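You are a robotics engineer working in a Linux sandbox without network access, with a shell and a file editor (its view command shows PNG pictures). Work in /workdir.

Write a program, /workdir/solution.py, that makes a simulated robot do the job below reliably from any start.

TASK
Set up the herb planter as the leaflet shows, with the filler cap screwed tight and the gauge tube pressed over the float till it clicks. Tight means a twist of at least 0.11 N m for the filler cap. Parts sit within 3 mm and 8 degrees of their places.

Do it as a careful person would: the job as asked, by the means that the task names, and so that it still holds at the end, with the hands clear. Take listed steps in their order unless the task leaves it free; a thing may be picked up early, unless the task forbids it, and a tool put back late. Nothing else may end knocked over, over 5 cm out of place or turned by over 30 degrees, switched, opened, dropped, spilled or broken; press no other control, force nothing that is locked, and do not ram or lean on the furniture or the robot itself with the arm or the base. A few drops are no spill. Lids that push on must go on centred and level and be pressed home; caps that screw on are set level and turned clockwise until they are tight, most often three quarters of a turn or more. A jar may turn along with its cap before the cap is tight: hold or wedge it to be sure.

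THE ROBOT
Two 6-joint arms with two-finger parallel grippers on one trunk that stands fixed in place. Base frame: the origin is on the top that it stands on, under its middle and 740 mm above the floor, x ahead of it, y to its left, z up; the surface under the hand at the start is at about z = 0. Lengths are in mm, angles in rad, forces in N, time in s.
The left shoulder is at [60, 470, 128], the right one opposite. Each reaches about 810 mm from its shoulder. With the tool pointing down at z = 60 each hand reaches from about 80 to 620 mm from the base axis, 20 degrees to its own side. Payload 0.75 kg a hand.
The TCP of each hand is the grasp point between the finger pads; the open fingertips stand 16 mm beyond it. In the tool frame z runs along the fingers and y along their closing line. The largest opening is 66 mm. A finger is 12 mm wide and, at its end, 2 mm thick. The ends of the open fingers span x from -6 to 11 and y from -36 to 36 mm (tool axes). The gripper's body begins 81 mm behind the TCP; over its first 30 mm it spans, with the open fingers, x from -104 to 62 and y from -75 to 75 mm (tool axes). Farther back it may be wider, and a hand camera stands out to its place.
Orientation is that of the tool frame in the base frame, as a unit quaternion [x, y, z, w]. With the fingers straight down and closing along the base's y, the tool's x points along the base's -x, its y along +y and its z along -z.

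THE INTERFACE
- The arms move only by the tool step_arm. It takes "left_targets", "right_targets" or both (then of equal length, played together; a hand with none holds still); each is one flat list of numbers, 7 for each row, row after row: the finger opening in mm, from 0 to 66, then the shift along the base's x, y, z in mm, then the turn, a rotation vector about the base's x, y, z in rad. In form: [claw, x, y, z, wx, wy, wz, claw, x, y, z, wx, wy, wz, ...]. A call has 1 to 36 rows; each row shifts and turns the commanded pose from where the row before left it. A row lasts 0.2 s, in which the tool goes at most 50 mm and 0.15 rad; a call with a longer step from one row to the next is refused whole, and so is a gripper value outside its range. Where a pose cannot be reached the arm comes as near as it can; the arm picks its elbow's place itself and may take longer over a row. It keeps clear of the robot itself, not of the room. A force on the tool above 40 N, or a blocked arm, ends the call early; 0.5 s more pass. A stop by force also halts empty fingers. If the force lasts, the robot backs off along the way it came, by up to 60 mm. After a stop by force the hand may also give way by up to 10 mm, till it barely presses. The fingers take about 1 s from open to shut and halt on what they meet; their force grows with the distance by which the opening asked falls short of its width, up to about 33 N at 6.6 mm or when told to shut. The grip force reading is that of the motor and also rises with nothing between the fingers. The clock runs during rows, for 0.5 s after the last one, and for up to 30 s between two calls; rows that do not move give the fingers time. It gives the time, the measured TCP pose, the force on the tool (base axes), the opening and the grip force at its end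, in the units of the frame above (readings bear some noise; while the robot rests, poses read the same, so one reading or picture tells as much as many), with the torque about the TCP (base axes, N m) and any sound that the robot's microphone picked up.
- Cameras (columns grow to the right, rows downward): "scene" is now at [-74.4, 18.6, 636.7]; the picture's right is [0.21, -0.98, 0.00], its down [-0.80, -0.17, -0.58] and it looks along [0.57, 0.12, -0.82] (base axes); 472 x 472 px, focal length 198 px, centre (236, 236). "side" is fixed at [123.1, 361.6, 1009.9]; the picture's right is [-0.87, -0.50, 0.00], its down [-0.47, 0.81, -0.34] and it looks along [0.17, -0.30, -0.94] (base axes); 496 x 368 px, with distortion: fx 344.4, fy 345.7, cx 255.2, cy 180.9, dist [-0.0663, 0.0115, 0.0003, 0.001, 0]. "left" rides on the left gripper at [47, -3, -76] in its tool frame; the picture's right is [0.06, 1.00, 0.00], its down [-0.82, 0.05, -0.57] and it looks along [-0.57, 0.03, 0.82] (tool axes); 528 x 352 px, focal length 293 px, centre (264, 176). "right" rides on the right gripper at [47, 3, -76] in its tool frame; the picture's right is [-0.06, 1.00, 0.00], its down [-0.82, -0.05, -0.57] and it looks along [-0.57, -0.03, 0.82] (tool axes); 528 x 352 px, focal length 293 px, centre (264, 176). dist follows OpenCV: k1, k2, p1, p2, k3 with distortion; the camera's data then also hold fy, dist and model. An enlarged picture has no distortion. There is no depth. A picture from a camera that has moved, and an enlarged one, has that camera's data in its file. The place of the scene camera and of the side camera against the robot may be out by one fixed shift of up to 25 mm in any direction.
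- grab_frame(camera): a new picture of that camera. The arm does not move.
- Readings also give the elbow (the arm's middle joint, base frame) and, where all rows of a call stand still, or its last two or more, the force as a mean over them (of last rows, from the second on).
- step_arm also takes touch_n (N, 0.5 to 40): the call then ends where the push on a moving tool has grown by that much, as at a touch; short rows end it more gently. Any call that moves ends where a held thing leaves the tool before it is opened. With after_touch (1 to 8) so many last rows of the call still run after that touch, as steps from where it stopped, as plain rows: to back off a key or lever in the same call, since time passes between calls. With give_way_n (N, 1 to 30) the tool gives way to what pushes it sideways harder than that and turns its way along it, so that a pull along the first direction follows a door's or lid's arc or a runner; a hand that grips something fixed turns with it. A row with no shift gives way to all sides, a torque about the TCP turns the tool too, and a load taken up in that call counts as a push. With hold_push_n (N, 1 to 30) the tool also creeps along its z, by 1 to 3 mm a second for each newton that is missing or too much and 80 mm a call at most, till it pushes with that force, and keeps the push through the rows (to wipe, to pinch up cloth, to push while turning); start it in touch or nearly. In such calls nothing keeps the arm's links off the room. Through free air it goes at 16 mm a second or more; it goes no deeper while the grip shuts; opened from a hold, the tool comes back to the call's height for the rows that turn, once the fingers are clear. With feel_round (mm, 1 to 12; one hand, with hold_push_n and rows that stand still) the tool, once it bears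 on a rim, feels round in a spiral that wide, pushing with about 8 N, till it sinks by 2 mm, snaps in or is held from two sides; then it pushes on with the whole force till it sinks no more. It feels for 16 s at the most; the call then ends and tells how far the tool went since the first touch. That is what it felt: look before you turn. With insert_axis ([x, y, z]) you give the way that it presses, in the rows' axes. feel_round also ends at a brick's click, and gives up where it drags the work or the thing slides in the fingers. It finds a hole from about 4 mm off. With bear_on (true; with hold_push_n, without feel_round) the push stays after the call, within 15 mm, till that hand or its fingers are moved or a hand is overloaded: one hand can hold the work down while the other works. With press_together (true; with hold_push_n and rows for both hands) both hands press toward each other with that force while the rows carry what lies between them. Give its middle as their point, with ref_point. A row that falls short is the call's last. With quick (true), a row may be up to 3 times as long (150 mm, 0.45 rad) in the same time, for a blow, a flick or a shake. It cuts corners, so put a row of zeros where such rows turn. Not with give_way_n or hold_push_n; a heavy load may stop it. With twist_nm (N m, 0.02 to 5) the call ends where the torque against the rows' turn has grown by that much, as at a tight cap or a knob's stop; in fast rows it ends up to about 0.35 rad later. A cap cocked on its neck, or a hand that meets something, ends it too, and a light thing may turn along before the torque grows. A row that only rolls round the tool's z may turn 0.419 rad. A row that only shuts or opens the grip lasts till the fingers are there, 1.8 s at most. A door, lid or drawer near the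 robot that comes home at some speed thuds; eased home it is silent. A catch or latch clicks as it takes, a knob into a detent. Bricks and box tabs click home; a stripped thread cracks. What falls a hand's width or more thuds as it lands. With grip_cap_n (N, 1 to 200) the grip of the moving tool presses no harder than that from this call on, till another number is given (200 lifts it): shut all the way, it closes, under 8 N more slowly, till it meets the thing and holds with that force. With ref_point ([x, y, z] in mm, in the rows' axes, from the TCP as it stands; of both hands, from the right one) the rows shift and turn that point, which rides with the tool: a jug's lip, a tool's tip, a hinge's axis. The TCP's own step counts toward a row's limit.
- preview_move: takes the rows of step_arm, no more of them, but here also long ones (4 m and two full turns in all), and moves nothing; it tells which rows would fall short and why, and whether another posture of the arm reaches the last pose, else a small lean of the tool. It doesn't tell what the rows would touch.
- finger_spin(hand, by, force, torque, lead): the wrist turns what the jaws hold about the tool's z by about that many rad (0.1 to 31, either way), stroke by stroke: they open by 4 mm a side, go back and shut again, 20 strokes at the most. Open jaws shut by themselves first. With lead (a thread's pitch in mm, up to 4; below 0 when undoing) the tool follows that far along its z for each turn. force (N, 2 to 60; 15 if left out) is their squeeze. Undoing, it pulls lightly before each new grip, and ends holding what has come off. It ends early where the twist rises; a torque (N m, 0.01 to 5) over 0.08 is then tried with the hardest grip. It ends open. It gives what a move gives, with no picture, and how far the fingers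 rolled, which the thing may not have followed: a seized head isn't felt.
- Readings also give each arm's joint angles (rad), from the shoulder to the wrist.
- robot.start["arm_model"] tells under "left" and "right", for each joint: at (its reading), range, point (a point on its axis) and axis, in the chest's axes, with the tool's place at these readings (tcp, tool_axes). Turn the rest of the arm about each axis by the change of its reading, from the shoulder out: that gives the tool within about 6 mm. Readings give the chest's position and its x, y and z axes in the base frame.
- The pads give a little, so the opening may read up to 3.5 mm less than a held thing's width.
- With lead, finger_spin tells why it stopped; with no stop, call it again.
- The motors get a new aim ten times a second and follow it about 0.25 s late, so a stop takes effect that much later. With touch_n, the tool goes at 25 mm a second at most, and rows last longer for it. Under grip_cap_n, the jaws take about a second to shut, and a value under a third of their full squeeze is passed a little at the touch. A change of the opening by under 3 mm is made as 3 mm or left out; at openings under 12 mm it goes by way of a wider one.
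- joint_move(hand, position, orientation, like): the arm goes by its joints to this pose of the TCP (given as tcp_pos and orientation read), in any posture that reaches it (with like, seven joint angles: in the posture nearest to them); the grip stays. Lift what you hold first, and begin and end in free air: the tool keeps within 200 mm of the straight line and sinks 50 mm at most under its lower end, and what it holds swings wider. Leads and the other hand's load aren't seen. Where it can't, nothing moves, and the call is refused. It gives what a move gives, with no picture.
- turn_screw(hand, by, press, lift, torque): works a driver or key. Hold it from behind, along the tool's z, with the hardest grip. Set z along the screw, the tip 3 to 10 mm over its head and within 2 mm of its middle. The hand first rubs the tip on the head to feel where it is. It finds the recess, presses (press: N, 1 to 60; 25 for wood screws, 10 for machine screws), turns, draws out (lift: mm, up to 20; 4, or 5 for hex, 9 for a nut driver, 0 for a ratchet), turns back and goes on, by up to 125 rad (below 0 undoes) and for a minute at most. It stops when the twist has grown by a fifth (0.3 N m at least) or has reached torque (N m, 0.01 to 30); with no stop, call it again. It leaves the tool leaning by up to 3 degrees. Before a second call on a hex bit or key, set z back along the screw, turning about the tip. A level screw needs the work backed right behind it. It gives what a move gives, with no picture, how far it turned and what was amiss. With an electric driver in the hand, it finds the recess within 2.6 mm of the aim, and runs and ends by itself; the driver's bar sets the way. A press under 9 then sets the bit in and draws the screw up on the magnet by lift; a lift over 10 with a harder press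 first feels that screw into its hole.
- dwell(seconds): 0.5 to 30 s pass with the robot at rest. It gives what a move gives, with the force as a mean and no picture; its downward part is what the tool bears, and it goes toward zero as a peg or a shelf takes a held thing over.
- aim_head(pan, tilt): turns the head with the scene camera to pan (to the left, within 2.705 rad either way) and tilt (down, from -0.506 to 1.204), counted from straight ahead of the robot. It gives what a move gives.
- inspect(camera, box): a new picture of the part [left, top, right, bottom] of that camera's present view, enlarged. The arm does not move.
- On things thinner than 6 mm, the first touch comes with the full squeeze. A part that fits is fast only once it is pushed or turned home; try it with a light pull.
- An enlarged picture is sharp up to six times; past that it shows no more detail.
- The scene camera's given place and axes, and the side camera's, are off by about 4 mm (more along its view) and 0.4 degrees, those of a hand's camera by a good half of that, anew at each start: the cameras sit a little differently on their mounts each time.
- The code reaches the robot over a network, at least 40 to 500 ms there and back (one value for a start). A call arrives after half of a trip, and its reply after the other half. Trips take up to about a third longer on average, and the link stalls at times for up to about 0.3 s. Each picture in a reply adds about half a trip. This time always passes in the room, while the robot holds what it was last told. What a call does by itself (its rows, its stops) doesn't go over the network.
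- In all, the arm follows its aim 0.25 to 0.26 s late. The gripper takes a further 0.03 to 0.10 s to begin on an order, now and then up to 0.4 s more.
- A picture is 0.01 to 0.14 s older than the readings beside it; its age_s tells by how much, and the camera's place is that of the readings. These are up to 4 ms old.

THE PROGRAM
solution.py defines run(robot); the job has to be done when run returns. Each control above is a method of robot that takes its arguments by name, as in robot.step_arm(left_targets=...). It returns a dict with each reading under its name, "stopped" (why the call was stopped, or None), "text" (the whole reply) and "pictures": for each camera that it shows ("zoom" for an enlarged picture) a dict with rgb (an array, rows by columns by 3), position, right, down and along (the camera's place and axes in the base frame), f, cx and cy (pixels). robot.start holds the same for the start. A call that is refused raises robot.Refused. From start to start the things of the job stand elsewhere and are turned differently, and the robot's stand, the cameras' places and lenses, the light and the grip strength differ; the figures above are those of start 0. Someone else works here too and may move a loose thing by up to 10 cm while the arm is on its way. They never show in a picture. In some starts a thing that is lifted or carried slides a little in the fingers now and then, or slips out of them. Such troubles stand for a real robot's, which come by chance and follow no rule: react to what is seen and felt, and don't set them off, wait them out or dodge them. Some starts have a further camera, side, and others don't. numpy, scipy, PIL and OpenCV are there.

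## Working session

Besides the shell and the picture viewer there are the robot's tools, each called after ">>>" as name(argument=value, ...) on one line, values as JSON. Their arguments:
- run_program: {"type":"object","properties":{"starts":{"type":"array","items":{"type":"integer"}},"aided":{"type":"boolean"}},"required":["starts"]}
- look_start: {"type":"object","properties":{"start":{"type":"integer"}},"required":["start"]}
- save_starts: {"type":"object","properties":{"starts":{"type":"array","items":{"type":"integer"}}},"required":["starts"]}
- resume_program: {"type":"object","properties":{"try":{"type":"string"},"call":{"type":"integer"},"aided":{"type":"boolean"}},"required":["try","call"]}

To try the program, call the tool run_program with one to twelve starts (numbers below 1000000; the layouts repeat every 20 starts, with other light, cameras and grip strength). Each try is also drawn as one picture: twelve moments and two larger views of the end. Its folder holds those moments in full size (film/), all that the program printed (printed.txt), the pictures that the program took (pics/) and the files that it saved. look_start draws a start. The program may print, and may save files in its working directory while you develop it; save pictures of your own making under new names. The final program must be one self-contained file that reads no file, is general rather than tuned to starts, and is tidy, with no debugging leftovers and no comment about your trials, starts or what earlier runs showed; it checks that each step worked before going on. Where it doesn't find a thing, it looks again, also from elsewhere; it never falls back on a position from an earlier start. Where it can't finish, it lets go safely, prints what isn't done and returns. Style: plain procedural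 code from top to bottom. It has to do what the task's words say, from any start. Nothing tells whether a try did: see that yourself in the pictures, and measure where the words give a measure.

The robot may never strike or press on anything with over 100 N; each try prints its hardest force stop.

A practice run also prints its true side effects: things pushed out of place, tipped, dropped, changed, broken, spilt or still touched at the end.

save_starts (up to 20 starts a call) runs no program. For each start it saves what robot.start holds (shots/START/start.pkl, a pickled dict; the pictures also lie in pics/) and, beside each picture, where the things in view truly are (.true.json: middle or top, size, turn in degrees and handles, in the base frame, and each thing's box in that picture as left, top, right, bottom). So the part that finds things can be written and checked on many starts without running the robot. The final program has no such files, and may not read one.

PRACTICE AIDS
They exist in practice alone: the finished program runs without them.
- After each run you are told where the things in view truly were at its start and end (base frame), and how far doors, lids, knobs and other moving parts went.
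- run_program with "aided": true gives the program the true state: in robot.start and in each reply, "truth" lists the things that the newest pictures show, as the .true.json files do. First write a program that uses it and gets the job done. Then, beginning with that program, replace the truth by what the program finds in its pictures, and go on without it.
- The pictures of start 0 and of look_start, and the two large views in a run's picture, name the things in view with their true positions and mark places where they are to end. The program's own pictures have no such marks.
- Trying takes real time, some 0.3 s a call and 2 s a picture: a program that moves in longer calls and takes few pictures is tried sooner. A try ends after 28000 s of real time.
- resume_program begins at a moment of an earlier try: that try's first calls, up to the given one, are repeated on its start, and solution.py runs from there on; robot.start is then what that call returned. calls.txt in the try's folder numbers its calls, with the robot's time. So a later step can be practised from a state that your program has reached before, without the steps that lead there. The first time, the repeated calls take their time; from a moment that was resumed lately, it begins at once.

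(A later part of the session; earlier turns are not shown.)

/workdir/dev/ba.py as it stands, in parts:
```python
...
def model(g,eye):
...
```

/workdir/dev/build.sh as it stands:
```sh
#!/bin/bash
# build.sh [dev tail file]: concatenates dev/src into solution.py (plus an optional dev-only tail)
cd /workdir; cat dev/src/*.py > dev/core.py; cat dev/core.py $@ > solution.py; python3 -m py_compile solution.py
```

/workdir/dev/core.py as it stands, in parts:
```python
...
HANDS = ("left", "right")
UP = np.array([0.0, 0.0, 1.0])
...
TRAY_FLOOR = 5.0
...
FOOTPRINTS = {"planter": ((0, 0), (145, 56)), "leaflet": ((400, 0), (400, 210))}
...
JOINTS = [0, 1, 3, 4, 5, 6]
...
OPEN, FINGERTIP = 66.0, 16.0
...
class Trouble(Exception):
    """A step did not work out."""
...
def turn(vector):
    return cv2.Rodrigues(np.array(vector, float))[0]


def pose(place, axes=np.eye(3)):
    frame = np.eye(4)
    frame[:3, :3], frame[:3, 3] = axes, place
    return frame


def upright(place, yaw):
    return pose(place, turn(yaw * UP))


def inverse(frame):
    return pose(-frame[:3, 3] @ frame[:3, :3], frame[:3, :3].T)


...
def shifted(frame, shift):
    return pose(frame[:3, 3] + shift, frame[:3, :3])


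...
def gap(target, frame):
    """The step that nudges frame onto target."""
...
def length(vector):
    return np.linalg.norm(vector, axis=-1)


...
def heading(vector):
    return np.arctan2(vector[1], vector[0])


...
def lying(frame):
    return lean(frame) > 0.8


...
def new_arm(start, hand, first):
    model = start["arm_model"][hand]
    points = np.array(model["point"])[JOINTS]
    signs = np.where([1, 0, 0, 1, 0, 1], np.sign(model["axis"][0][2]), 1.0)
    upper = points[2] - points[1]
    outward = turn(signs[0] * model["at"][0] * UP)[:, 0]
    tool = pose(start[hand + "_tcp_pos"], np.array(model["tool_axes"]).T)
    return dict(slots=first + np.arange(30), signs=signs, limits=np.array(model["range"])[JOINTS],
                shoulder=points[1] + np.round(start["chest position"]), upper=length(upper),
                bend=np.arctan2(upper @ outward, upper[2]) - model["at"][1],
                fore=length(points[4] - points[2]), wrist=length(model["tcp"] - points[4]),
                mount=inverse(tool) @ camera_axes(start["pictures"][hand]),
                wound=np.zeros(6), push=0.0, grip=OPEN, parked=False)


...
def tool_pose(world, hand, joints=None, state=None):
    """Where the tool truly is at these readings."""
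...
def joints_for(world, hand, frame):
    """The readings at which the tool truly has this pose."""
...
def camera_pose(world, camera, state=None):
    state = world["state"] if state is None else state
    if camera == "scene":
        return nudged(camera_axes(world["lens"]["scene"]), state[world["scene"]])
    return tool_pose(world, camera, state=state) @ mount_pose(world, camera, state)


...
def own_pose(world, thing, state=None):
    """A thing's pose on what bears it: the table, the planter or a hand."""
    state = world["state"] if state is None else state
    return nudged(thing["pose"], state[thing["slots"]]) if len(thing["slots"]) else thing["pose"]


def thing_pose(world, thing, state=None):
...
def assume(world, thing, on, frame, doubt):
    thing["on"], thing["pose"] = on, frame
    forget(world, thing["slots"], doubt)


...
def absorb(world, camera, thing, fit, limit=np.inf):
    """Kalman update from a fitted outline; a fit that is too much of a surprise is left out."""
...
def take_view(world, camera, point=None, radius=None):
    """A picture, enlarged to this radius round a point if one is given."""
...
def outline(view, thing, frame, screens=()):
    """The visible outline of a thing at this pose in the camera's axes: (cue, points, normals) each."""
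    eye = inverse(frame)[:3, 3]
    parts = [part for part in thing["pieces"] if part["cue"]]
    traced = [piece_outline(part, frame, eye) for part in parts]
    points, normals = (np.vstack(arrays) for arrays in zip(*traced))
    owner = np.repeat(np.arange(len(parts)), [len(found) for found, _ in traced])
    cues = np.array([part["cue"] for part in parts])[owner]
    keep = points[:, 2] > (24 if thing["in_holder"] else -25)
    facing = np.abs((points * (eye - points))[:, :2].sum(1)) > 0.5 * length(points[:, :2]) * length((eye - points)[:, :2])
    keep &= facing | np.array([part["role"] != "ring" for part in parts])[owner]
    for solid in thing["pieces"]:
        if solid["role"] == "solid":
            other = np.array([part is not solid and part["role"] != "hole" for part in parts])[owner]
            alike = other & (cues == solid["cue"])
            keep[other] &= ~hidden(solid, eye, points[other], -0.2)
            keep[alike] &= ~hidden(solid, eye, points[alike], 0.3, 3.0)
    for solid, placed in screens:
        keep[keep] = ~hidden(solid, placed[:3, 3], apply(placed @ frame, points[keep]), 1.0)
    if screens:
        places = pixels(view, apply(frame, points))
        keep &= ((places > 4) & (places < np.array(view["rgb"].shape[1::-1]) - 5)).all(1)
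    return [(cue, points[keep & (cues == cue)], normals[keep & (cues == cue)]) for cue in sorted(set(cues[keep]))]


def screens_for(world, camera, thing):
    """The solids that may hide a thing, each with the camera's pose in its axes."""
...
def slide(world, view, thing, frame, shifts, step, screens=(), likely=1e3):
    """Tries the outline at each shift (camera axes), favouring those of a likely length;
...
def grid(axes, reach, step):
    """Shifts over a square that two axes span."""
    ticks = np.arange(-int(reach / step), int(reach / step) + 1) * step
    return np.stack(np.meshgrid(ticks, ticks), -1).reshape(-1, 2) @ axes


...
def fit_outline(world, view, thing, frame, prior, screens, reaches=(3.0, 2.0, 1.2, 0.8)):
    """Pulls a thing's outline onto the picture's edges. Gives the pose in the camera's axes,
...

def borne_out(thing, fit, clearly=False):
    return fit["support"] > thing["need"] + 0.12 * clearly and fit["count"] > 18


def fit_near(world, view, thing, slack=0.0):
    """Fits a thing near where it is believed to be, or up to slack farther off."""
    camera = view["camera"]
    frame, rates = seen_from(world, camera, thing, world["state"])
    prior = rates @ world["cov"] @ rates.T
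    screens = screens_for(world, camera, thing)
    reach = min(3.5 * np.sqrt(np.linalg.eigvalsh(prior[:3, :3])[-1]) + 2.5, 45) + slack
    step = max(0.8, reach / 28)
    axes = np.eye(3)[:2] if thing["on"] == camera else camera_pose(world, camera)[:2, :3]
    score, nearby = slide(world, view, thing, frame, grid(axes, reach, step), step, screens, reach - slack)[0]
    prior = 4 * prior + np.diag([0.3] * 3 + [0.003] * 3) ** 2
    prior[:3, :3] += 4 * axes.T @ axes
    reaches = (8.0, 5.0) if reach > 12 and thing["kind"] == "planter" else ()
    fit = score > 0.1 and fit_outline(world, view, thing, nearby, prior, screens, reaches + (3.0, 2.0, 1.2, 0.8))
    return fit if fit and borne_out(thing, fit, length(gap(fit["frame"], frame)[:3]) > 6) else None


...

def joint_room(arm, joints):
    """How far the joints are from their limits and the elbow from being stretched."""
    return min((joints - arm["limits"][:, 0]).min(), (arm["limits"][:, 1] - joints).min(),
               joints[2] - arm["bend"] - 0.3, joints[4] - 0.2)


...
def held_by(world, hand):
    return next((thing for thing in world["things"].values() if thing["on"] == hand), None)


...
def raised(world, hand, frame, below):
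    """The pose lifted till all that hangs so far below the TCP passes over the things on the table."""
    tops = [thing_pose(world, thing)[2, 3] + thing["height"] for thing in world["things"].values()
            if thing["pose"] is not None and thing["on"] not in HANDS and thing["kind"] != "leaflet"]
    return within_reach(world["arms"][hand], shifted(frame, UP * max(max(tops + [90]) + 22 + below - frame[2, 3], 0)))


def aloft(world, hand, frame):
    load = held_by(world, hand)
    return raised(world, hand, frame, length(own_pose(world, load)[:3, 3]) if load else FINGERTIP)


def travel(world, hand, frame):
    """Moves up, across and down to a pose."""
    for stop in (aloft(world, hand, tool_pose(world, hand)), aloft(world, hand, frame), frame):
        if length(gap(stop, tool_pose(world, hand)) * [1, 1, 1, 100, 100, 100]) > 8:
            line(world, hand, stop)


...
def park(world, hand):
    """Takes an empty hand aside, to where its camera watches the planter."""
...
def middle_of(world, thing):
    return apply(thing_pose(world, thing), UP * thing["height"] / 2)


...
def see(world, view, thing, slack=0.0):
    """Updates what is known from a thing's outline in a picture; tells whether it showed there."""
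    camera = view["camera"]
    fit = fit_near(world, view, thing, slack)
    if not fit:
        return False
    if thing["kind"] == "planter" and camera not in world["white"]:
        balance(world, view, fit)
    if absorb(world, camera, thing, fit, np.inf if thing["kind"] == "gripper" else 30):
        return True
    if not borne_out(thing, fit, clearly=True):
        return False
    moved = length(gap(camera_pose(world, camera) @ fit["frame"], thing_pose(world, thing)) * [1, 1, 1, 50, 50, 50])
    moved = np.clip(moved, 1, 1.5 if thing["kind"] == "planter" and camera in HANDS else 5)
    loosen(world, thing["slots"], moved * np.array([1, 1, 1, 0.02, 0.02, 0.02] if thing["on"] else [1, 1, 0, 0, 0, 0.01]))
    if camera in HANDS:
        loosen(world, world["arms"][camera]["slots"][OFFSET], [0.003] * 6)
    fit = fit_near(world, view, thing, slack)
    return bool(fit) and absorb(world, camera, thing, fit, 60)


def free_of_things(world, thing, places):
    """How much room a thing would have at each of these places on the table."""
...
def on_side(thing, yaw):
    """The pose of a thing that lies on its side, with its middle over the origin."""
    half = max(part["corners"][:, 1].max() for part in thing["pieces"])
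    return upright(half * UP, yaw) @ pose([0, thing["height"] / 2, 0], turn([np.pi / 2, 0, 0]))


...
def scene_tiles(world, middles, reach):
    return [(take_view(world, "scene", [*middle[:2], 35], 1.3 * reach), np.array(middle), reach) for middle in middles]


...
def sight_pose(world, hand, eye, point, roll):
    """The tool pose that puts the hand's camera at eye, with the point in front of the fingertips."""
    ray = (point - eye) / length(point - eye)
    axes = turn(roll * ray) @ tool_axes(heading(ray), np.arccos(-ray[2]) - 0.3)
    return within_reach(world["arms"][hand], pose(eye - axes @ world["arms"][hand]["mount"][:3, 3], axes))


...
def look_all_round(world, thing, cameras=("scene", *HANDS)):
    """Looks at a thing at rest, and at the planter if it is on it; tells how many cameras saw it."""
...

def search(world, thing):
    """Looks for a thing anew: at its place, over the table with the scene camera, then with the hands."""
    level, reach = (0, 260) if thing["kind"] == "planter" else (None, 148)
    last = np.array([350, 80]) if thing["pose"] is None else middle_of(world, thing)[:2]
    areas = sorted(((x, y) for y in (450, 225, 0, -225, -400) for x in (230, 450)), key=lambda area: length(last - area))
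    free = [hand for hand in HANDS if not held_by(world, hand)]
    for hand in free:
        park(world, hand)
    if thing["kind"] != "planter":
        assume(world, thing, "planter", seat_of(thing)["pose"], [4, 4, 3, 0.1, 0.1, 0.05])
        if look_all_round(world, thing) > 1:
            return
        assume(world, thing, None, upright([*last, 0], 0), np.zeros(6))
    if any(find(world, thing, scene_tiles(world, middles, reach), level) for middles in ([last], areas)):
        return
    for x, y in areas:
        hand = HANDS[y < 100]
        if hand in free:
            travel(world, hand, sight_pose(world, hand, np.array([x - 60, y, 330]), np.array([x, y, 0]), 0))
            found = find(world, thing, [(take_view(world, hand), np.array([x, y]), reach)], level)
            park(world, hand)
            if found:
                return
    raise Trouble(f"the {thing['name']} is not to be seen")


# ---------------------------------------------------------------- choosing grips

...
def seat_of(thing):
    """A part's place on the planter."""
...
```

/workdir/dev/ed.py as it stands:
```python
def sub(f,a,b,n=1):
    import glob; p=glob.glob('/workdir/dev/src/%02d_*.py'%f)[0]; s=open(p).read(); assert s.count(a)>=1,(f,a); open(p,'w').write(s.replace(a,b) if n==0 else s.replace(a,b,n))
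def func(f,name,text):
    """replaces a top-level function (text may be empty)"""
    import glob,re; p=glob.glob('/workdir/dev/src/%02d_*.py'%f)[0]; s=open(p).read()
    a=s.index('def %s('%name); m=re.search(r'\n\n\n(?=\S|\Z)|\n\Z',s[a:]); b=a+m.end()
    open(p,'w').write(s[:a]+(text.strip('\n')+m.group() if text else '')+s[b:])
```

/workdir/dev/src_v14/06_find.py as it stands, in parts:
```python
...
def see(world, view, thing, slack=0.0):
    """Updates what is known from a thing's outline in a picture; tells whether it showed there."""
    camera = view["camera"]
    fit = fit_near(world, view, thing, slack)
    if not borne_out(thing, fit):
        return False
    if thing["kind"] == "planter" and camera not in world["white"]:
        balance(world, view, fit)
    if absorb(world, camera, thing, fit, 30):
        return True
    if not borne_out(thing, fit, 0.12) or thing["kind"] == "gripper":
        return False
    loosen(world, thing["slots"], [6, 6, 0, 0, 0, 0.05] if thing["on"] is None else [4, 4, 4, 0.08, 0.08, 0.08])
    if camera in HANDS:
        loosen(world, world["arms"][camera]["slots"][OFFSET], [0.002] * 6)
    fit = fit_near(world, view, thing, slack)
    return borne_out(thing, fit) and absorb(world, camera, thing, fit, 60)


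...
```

View /tmp/m.png

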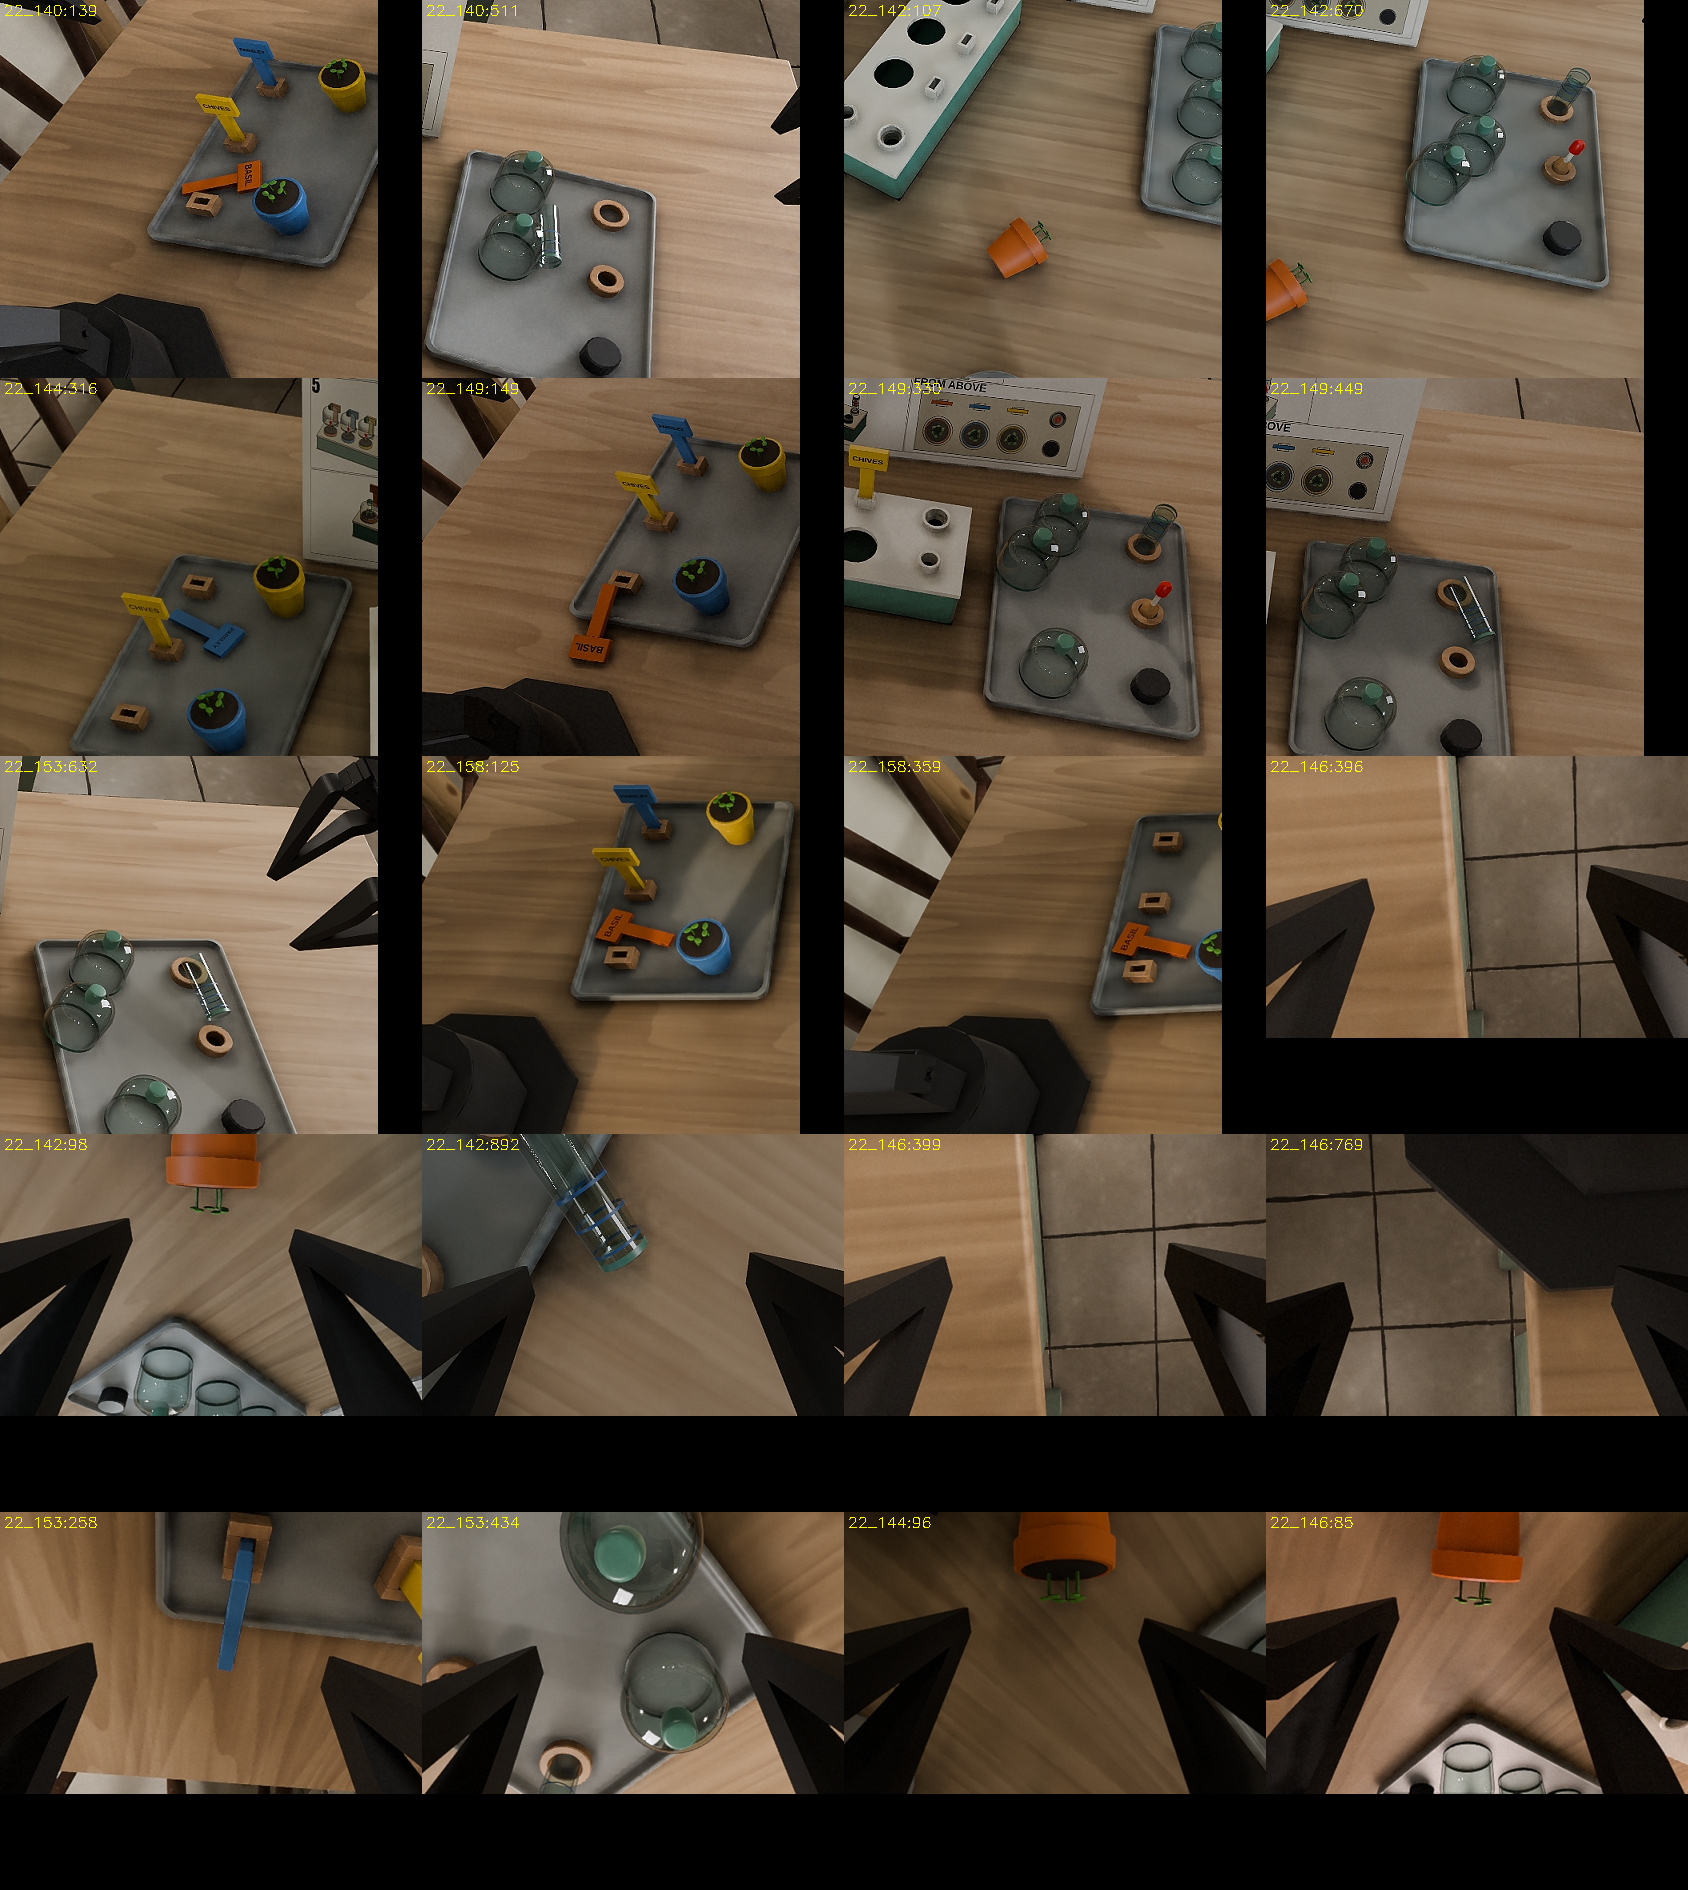

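```bash
cd /workdir; rm -rf dev/src_v18; cp -r dev/src dev/src_v18; cat > dev/a.py <<'E'
import sys; sys.path.insert(0,'/workdir/dev')
from ed import *
# joint limits
sub(3,'''    tool = pose(start[hand + "_tcp_pos"], np.array(model["tool_axes"]).T)
    return dict(slots=first + np.arange(30), signs=signs, limits=np.array(model["range"])[JOINTS],
                shoulder=points[1] + np.round(start["chest position"]), upper=length(upper),
                bend=np.arctan2(upper @ outward, upper[2]) - model["at"][1],
''','''    bend = np.arctan2(upper @ outward, upper[2]) - model["at"][1]
    limits = np.array(model["range"])[JOINTS]
    limits[[2, 4], 0] = bend + 0.3, 0.2  # elbow and wrist are never quite straight
    tool = pose(start[hand + "_tcp_pos"], np.array(model["tool_axes"]).T)
    return dict(slots=first + np.arange(30), signs=signs, limits=limits, bend=bend,
                shoulder=points[1] + np.round(start["chest position"]), upper=length(upper),
''')
func(5,'joint_room','''
def joint_room(arm, joints):
    """How far the joints are from their limits."""
    return min((joints - arm["limits"][:, 0]).min(), (arm["limits"][:, 1] - joints).min())
''')
func(5,'aloft','''
def aloft(world, hand, frame):
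    """The pose raised for what the hand holds, as nearly as the joints allow."""
    load = held_by(world, hand)
    frame = raised(world, hand, frame, length(own_pose(world, load)[:3, 3]) if load else FINGERTIP)
    return tool_pose(world, hand, np.clip(joints_for(world, hand, frame), *world["arms"][hand]["limits"].T))
''')
# holes show from above only
sub(4,'''    keep &= facing | np.array([part["role"] != "ring" for part in parts])[owner]
''','''    roles = np.array([part["role"] for part in parts])[owner]
    keep &= (facing | (roles != "ring")) & (((eye - points)[:, 2] > 0.2 * length(eye - points)) | (roles != "hole"))
''')
sub(4,'''np.array([part is not solid and part["role"] != "hole" for part in parts])[owner]''','''np.array([part is not solid for part in parts])[owner] & (roles != "hole")''')
sub(4,'''def borne_out(thing, fit, clearly=False):
    return fit["support"] > thing["need"] + 0.12 * clearly and fit["count"] > 18
''','''def borne_out(thing, fit, clearly=False):
    """Whether a picture bears a fit out; one that lies far from where it was expected has to do so clearly."""
    return bool(fit) and fit["support"] > thing["need"] + 0.12 * (clearly or fit.get("far", False)) and fit["count"] > 18
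''')
sub(4,'''    return fit if fit and borne_out(thing, fit, length(gap(fit["frame"], frame)[:3]) > 6) else None
''','''    if fit:
        fit["far"] = length(gap(fit["frame"], frame)[:3]) > 6
    return fit
''')
sub(6,'''    if not fit:
        return False
''','''    if not borne_out(thing, fit):
        return False
''')
sub(6,'return bool(fit) and absorb(world, camera, thing, fit, 60)','return borne_out(thing, fit) and absorb(world, camera, thing, fit, 60)')
func(6,'scan','''
def scan(world, thing, tile, rests, slant):
    """The fits of a thing in a picture's area, resting in about one of these ways."""
    view, middle, reach = tile
    eye = camera_pose(world, view["camera"])
    step = 8.0 if thing["kind"] in FOOTPRINTS else 2.0
    cell = grid(np.eye(3)[:2], 25 * step, step)
    tried = []
    for place in grid(np.eye(3)[:2], reach + 25 * step, 50 * step) + [*middle[:2], 0]:
        shifts = cell[(free_of_things(world, thing, place + cell) > 3) & (np.abs((place + cell)[:, :2] - middle[:2]) < reach).all(1)]
        for rest in rests if len(shifts) else ():
            tried += slide(world, view, thing, inverse(eye) @ shifted(rest, place), shifts @ eye[:3, :3], step)
    axes = np.kron(np.eye(2), eye[:3, :3])
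    prior = axes.T @ np.diag([3 * step, 3 * step, 8, slant, slant, 0.2]) ** 2 @ axes
    screens = screens_for(world, view["camera"], thing)
    reaches = (2.0 * step, 2.0 * step, 1.5 * step, step, 0.6 * step, 1.5, 0.8)
    fits = [fit_outline(world, view, thing, frame, prior, screens, reaches)
            for score, frame in sorted(tried, key=lambda pair: -pair[0])[:8] if score > 0.1]
    return [(fit, view) for fit in fits if borne_out(thing, fit)]
''')
func(6,'find','''
def confirm(world, thing, fit, views):
    """How much of a thing's outline a fit and these further pictures bear out; 0 if too little."""
    good, shown = fit["count"], fit["count"] / fit["support"]
    for view in views:
        frame = inverse(camera_pose(world, view["camera"])) @ thing_pose(world, thing)
        shown += sum(len(points) for _, points, _ in outline(view, thing, frame, screens_for(world, view["camera"], thing)))
        fit = fit_near(world, view, thing)
        if fit and (not borne_out(thing, fit) or absorb(world, view["camera"], thing, fit, 60)):
            good += fit["count"]
    return good ** 2 / shown * (good / shown > thing["need"] + 0.09 * ("hold" in thing))


def find(world, thing, tiles, level=None):
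    """Searches pictures, each given with the middle and reach of its area, for a thing that stands
    upright at a level. With no level given, it may also lean or lie, on the table or on a tray."""
    yaws = {"planter": range(0, 360, 9), "leaflet": range(-12, 13, 4), "marker": range(0, 180, 15)}
    floor = UP * (TRAY_FLOOR if level is None else level)
    ways = [[upright(floor, np.radians(yaw)) for yaw in yaws.get(thing["kind"], [0])]]
    if thing["kind"] == "planter" and thing["pose"] is not None:
        ways = [[rest for rest in ways[0] if rest[:3, 0] @ thing["pose"][:3, 0] > 0.7]]
    if level is None:
        ways.append([upright(floor + 5 * UP, yaw) @ pose((0, 0, 0), turn([0.25, 0, 0])) for yaw in np.radians(range(0, 360, 45))])
    if level is None and thing["kind"] != "cap":
        ways.append([shifted(on_side(thing, yaw), floor) for yaw in np.radians(range(0, 360, 10))])
    doubt = {"planter": 0.1, "leaflet": 3.0}.get(thing["kind"], 15.0 if level is None else 1.0)
    doubt = [30, 30, 0.5 * doubt, 0.01 * doubt, 0.01 * doubt, 0.1]
    fits = [found for tile in tiles for rests in ways for found in scan(world, thing, tile, rests, max(doubt[3], 0.015))]
    outcomes = [(0, thing["pose"], world["state"], world["cov"])]
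    for fit, view in fits:
        world["state"], world["cov"] = (values.copy() for values in outcomes[0][2:])
        frame = camera_pose(world, view["camera"]) @ fit["frame"]
        if level is None:
            frame = pose([*frame[:2, 3], TRAY_FLOOR + lying(frame) * on_side(thing, 0)[2, 3]], frame[:3, :3])
        else:
            frame = upright([*frame[:2, 3], level], heading(frame[:3, 0]))
        assume(world, thing, None, frame, doubt)
        if see(world, view, thing) if thing["kind"] == "planter" else absorb(world, view["camera"], thing, fit):
            score = confirm(world, thing, fit, [other for other, _, _ in tiles if other["camera"] != view["camera"]])
            outcomes.append((score, frame, world["state"], world["cov"]))
    score, thing["pose"], world["state"], world["cov"] = max(outcomes, key=lambda outcome: outcome[0])
    return score > 0
''')
func(6,'search','''
def search(world, thing):
    """Looks for a thing anew: at its place, then area by area with the scene camera and a free hand."""
    level, reach = (0, 260) if thing["kind"] == "planter" else (None, 148)
    last = np.array([350, 80]) if thing["pose"] is None else middle_of(world, thing)[:2]
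    areas = sorted(((x, y) for y in (450, 225, 0, -225, -400) for x in (230, 450)), key=lambda area: length(last - area))
    free = [hand for hand in HANDS if not held_by(world, hand)]
    for hand in free:
        park(world, hand)
    if thing["kind"] != "planter":
        assume(world, thing, "planter", seat_of(thing)["pose"], [4, 4, 3, 0.1, 0.1, 0.05])
        if look_all_round(world, thing) > 1:
            return
        assume(world, thing, None, upright([*last, 0], 0), np.zeros(6))
    elif find(world, thing, scene_tiles(world, [last], reach), level):
        return
    for x, y in [last, *areas]:
        tiles = scene_tiles(world, [(x, y)], reach)
        hand = free[0] if y > 0 else free[-1]
        eye = np.array([max(x - 60, 200), y, 300])
        travel(world, hand, aloft(world, hand, sight_pose(world, hand, eye, np.array([max(x, 230), y, 0]), 0)))
        found = find(world, thing, tiles + [(take_view(world, hand), np.array([x, y]), reach)], level)
        park(world, hand)
        if found:
            return
    raise Trouble(f"the {thing['name']} is not to be seen")
''')
E
python3 dev/a.py; dev/build.sh dev/log.py
```

```text
(no output)
```

```bash
cd /workdir && wc -l dev/src/* && ls runs | tail -30
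```

```text
  115 dev/src/01_head.py
   81 dev/src/02_shapes.py
  202 dev/src/03_state.py
  247 dev/src/04_vision.py
  157 dev/src/05_motion.py
  221 dev/src/06_find.py
  139 dev/src/07_plan.py
  296 dev/src/08_handle.py
 1458 total
019_start114
019_start116
019_start117
019_start119
019_start120
020_start112
020_start113
020_start117
020_start119
020_start120
021_start113
021_start121
021_start123
021_start125
021_start127
021_start130
021_start131
021_start133
021_start135
021_start137
021_start138
021_start139
022_start140
022_start142
022_start144
022_start146
022_start149
022_start153
022_start155
022_start158
```

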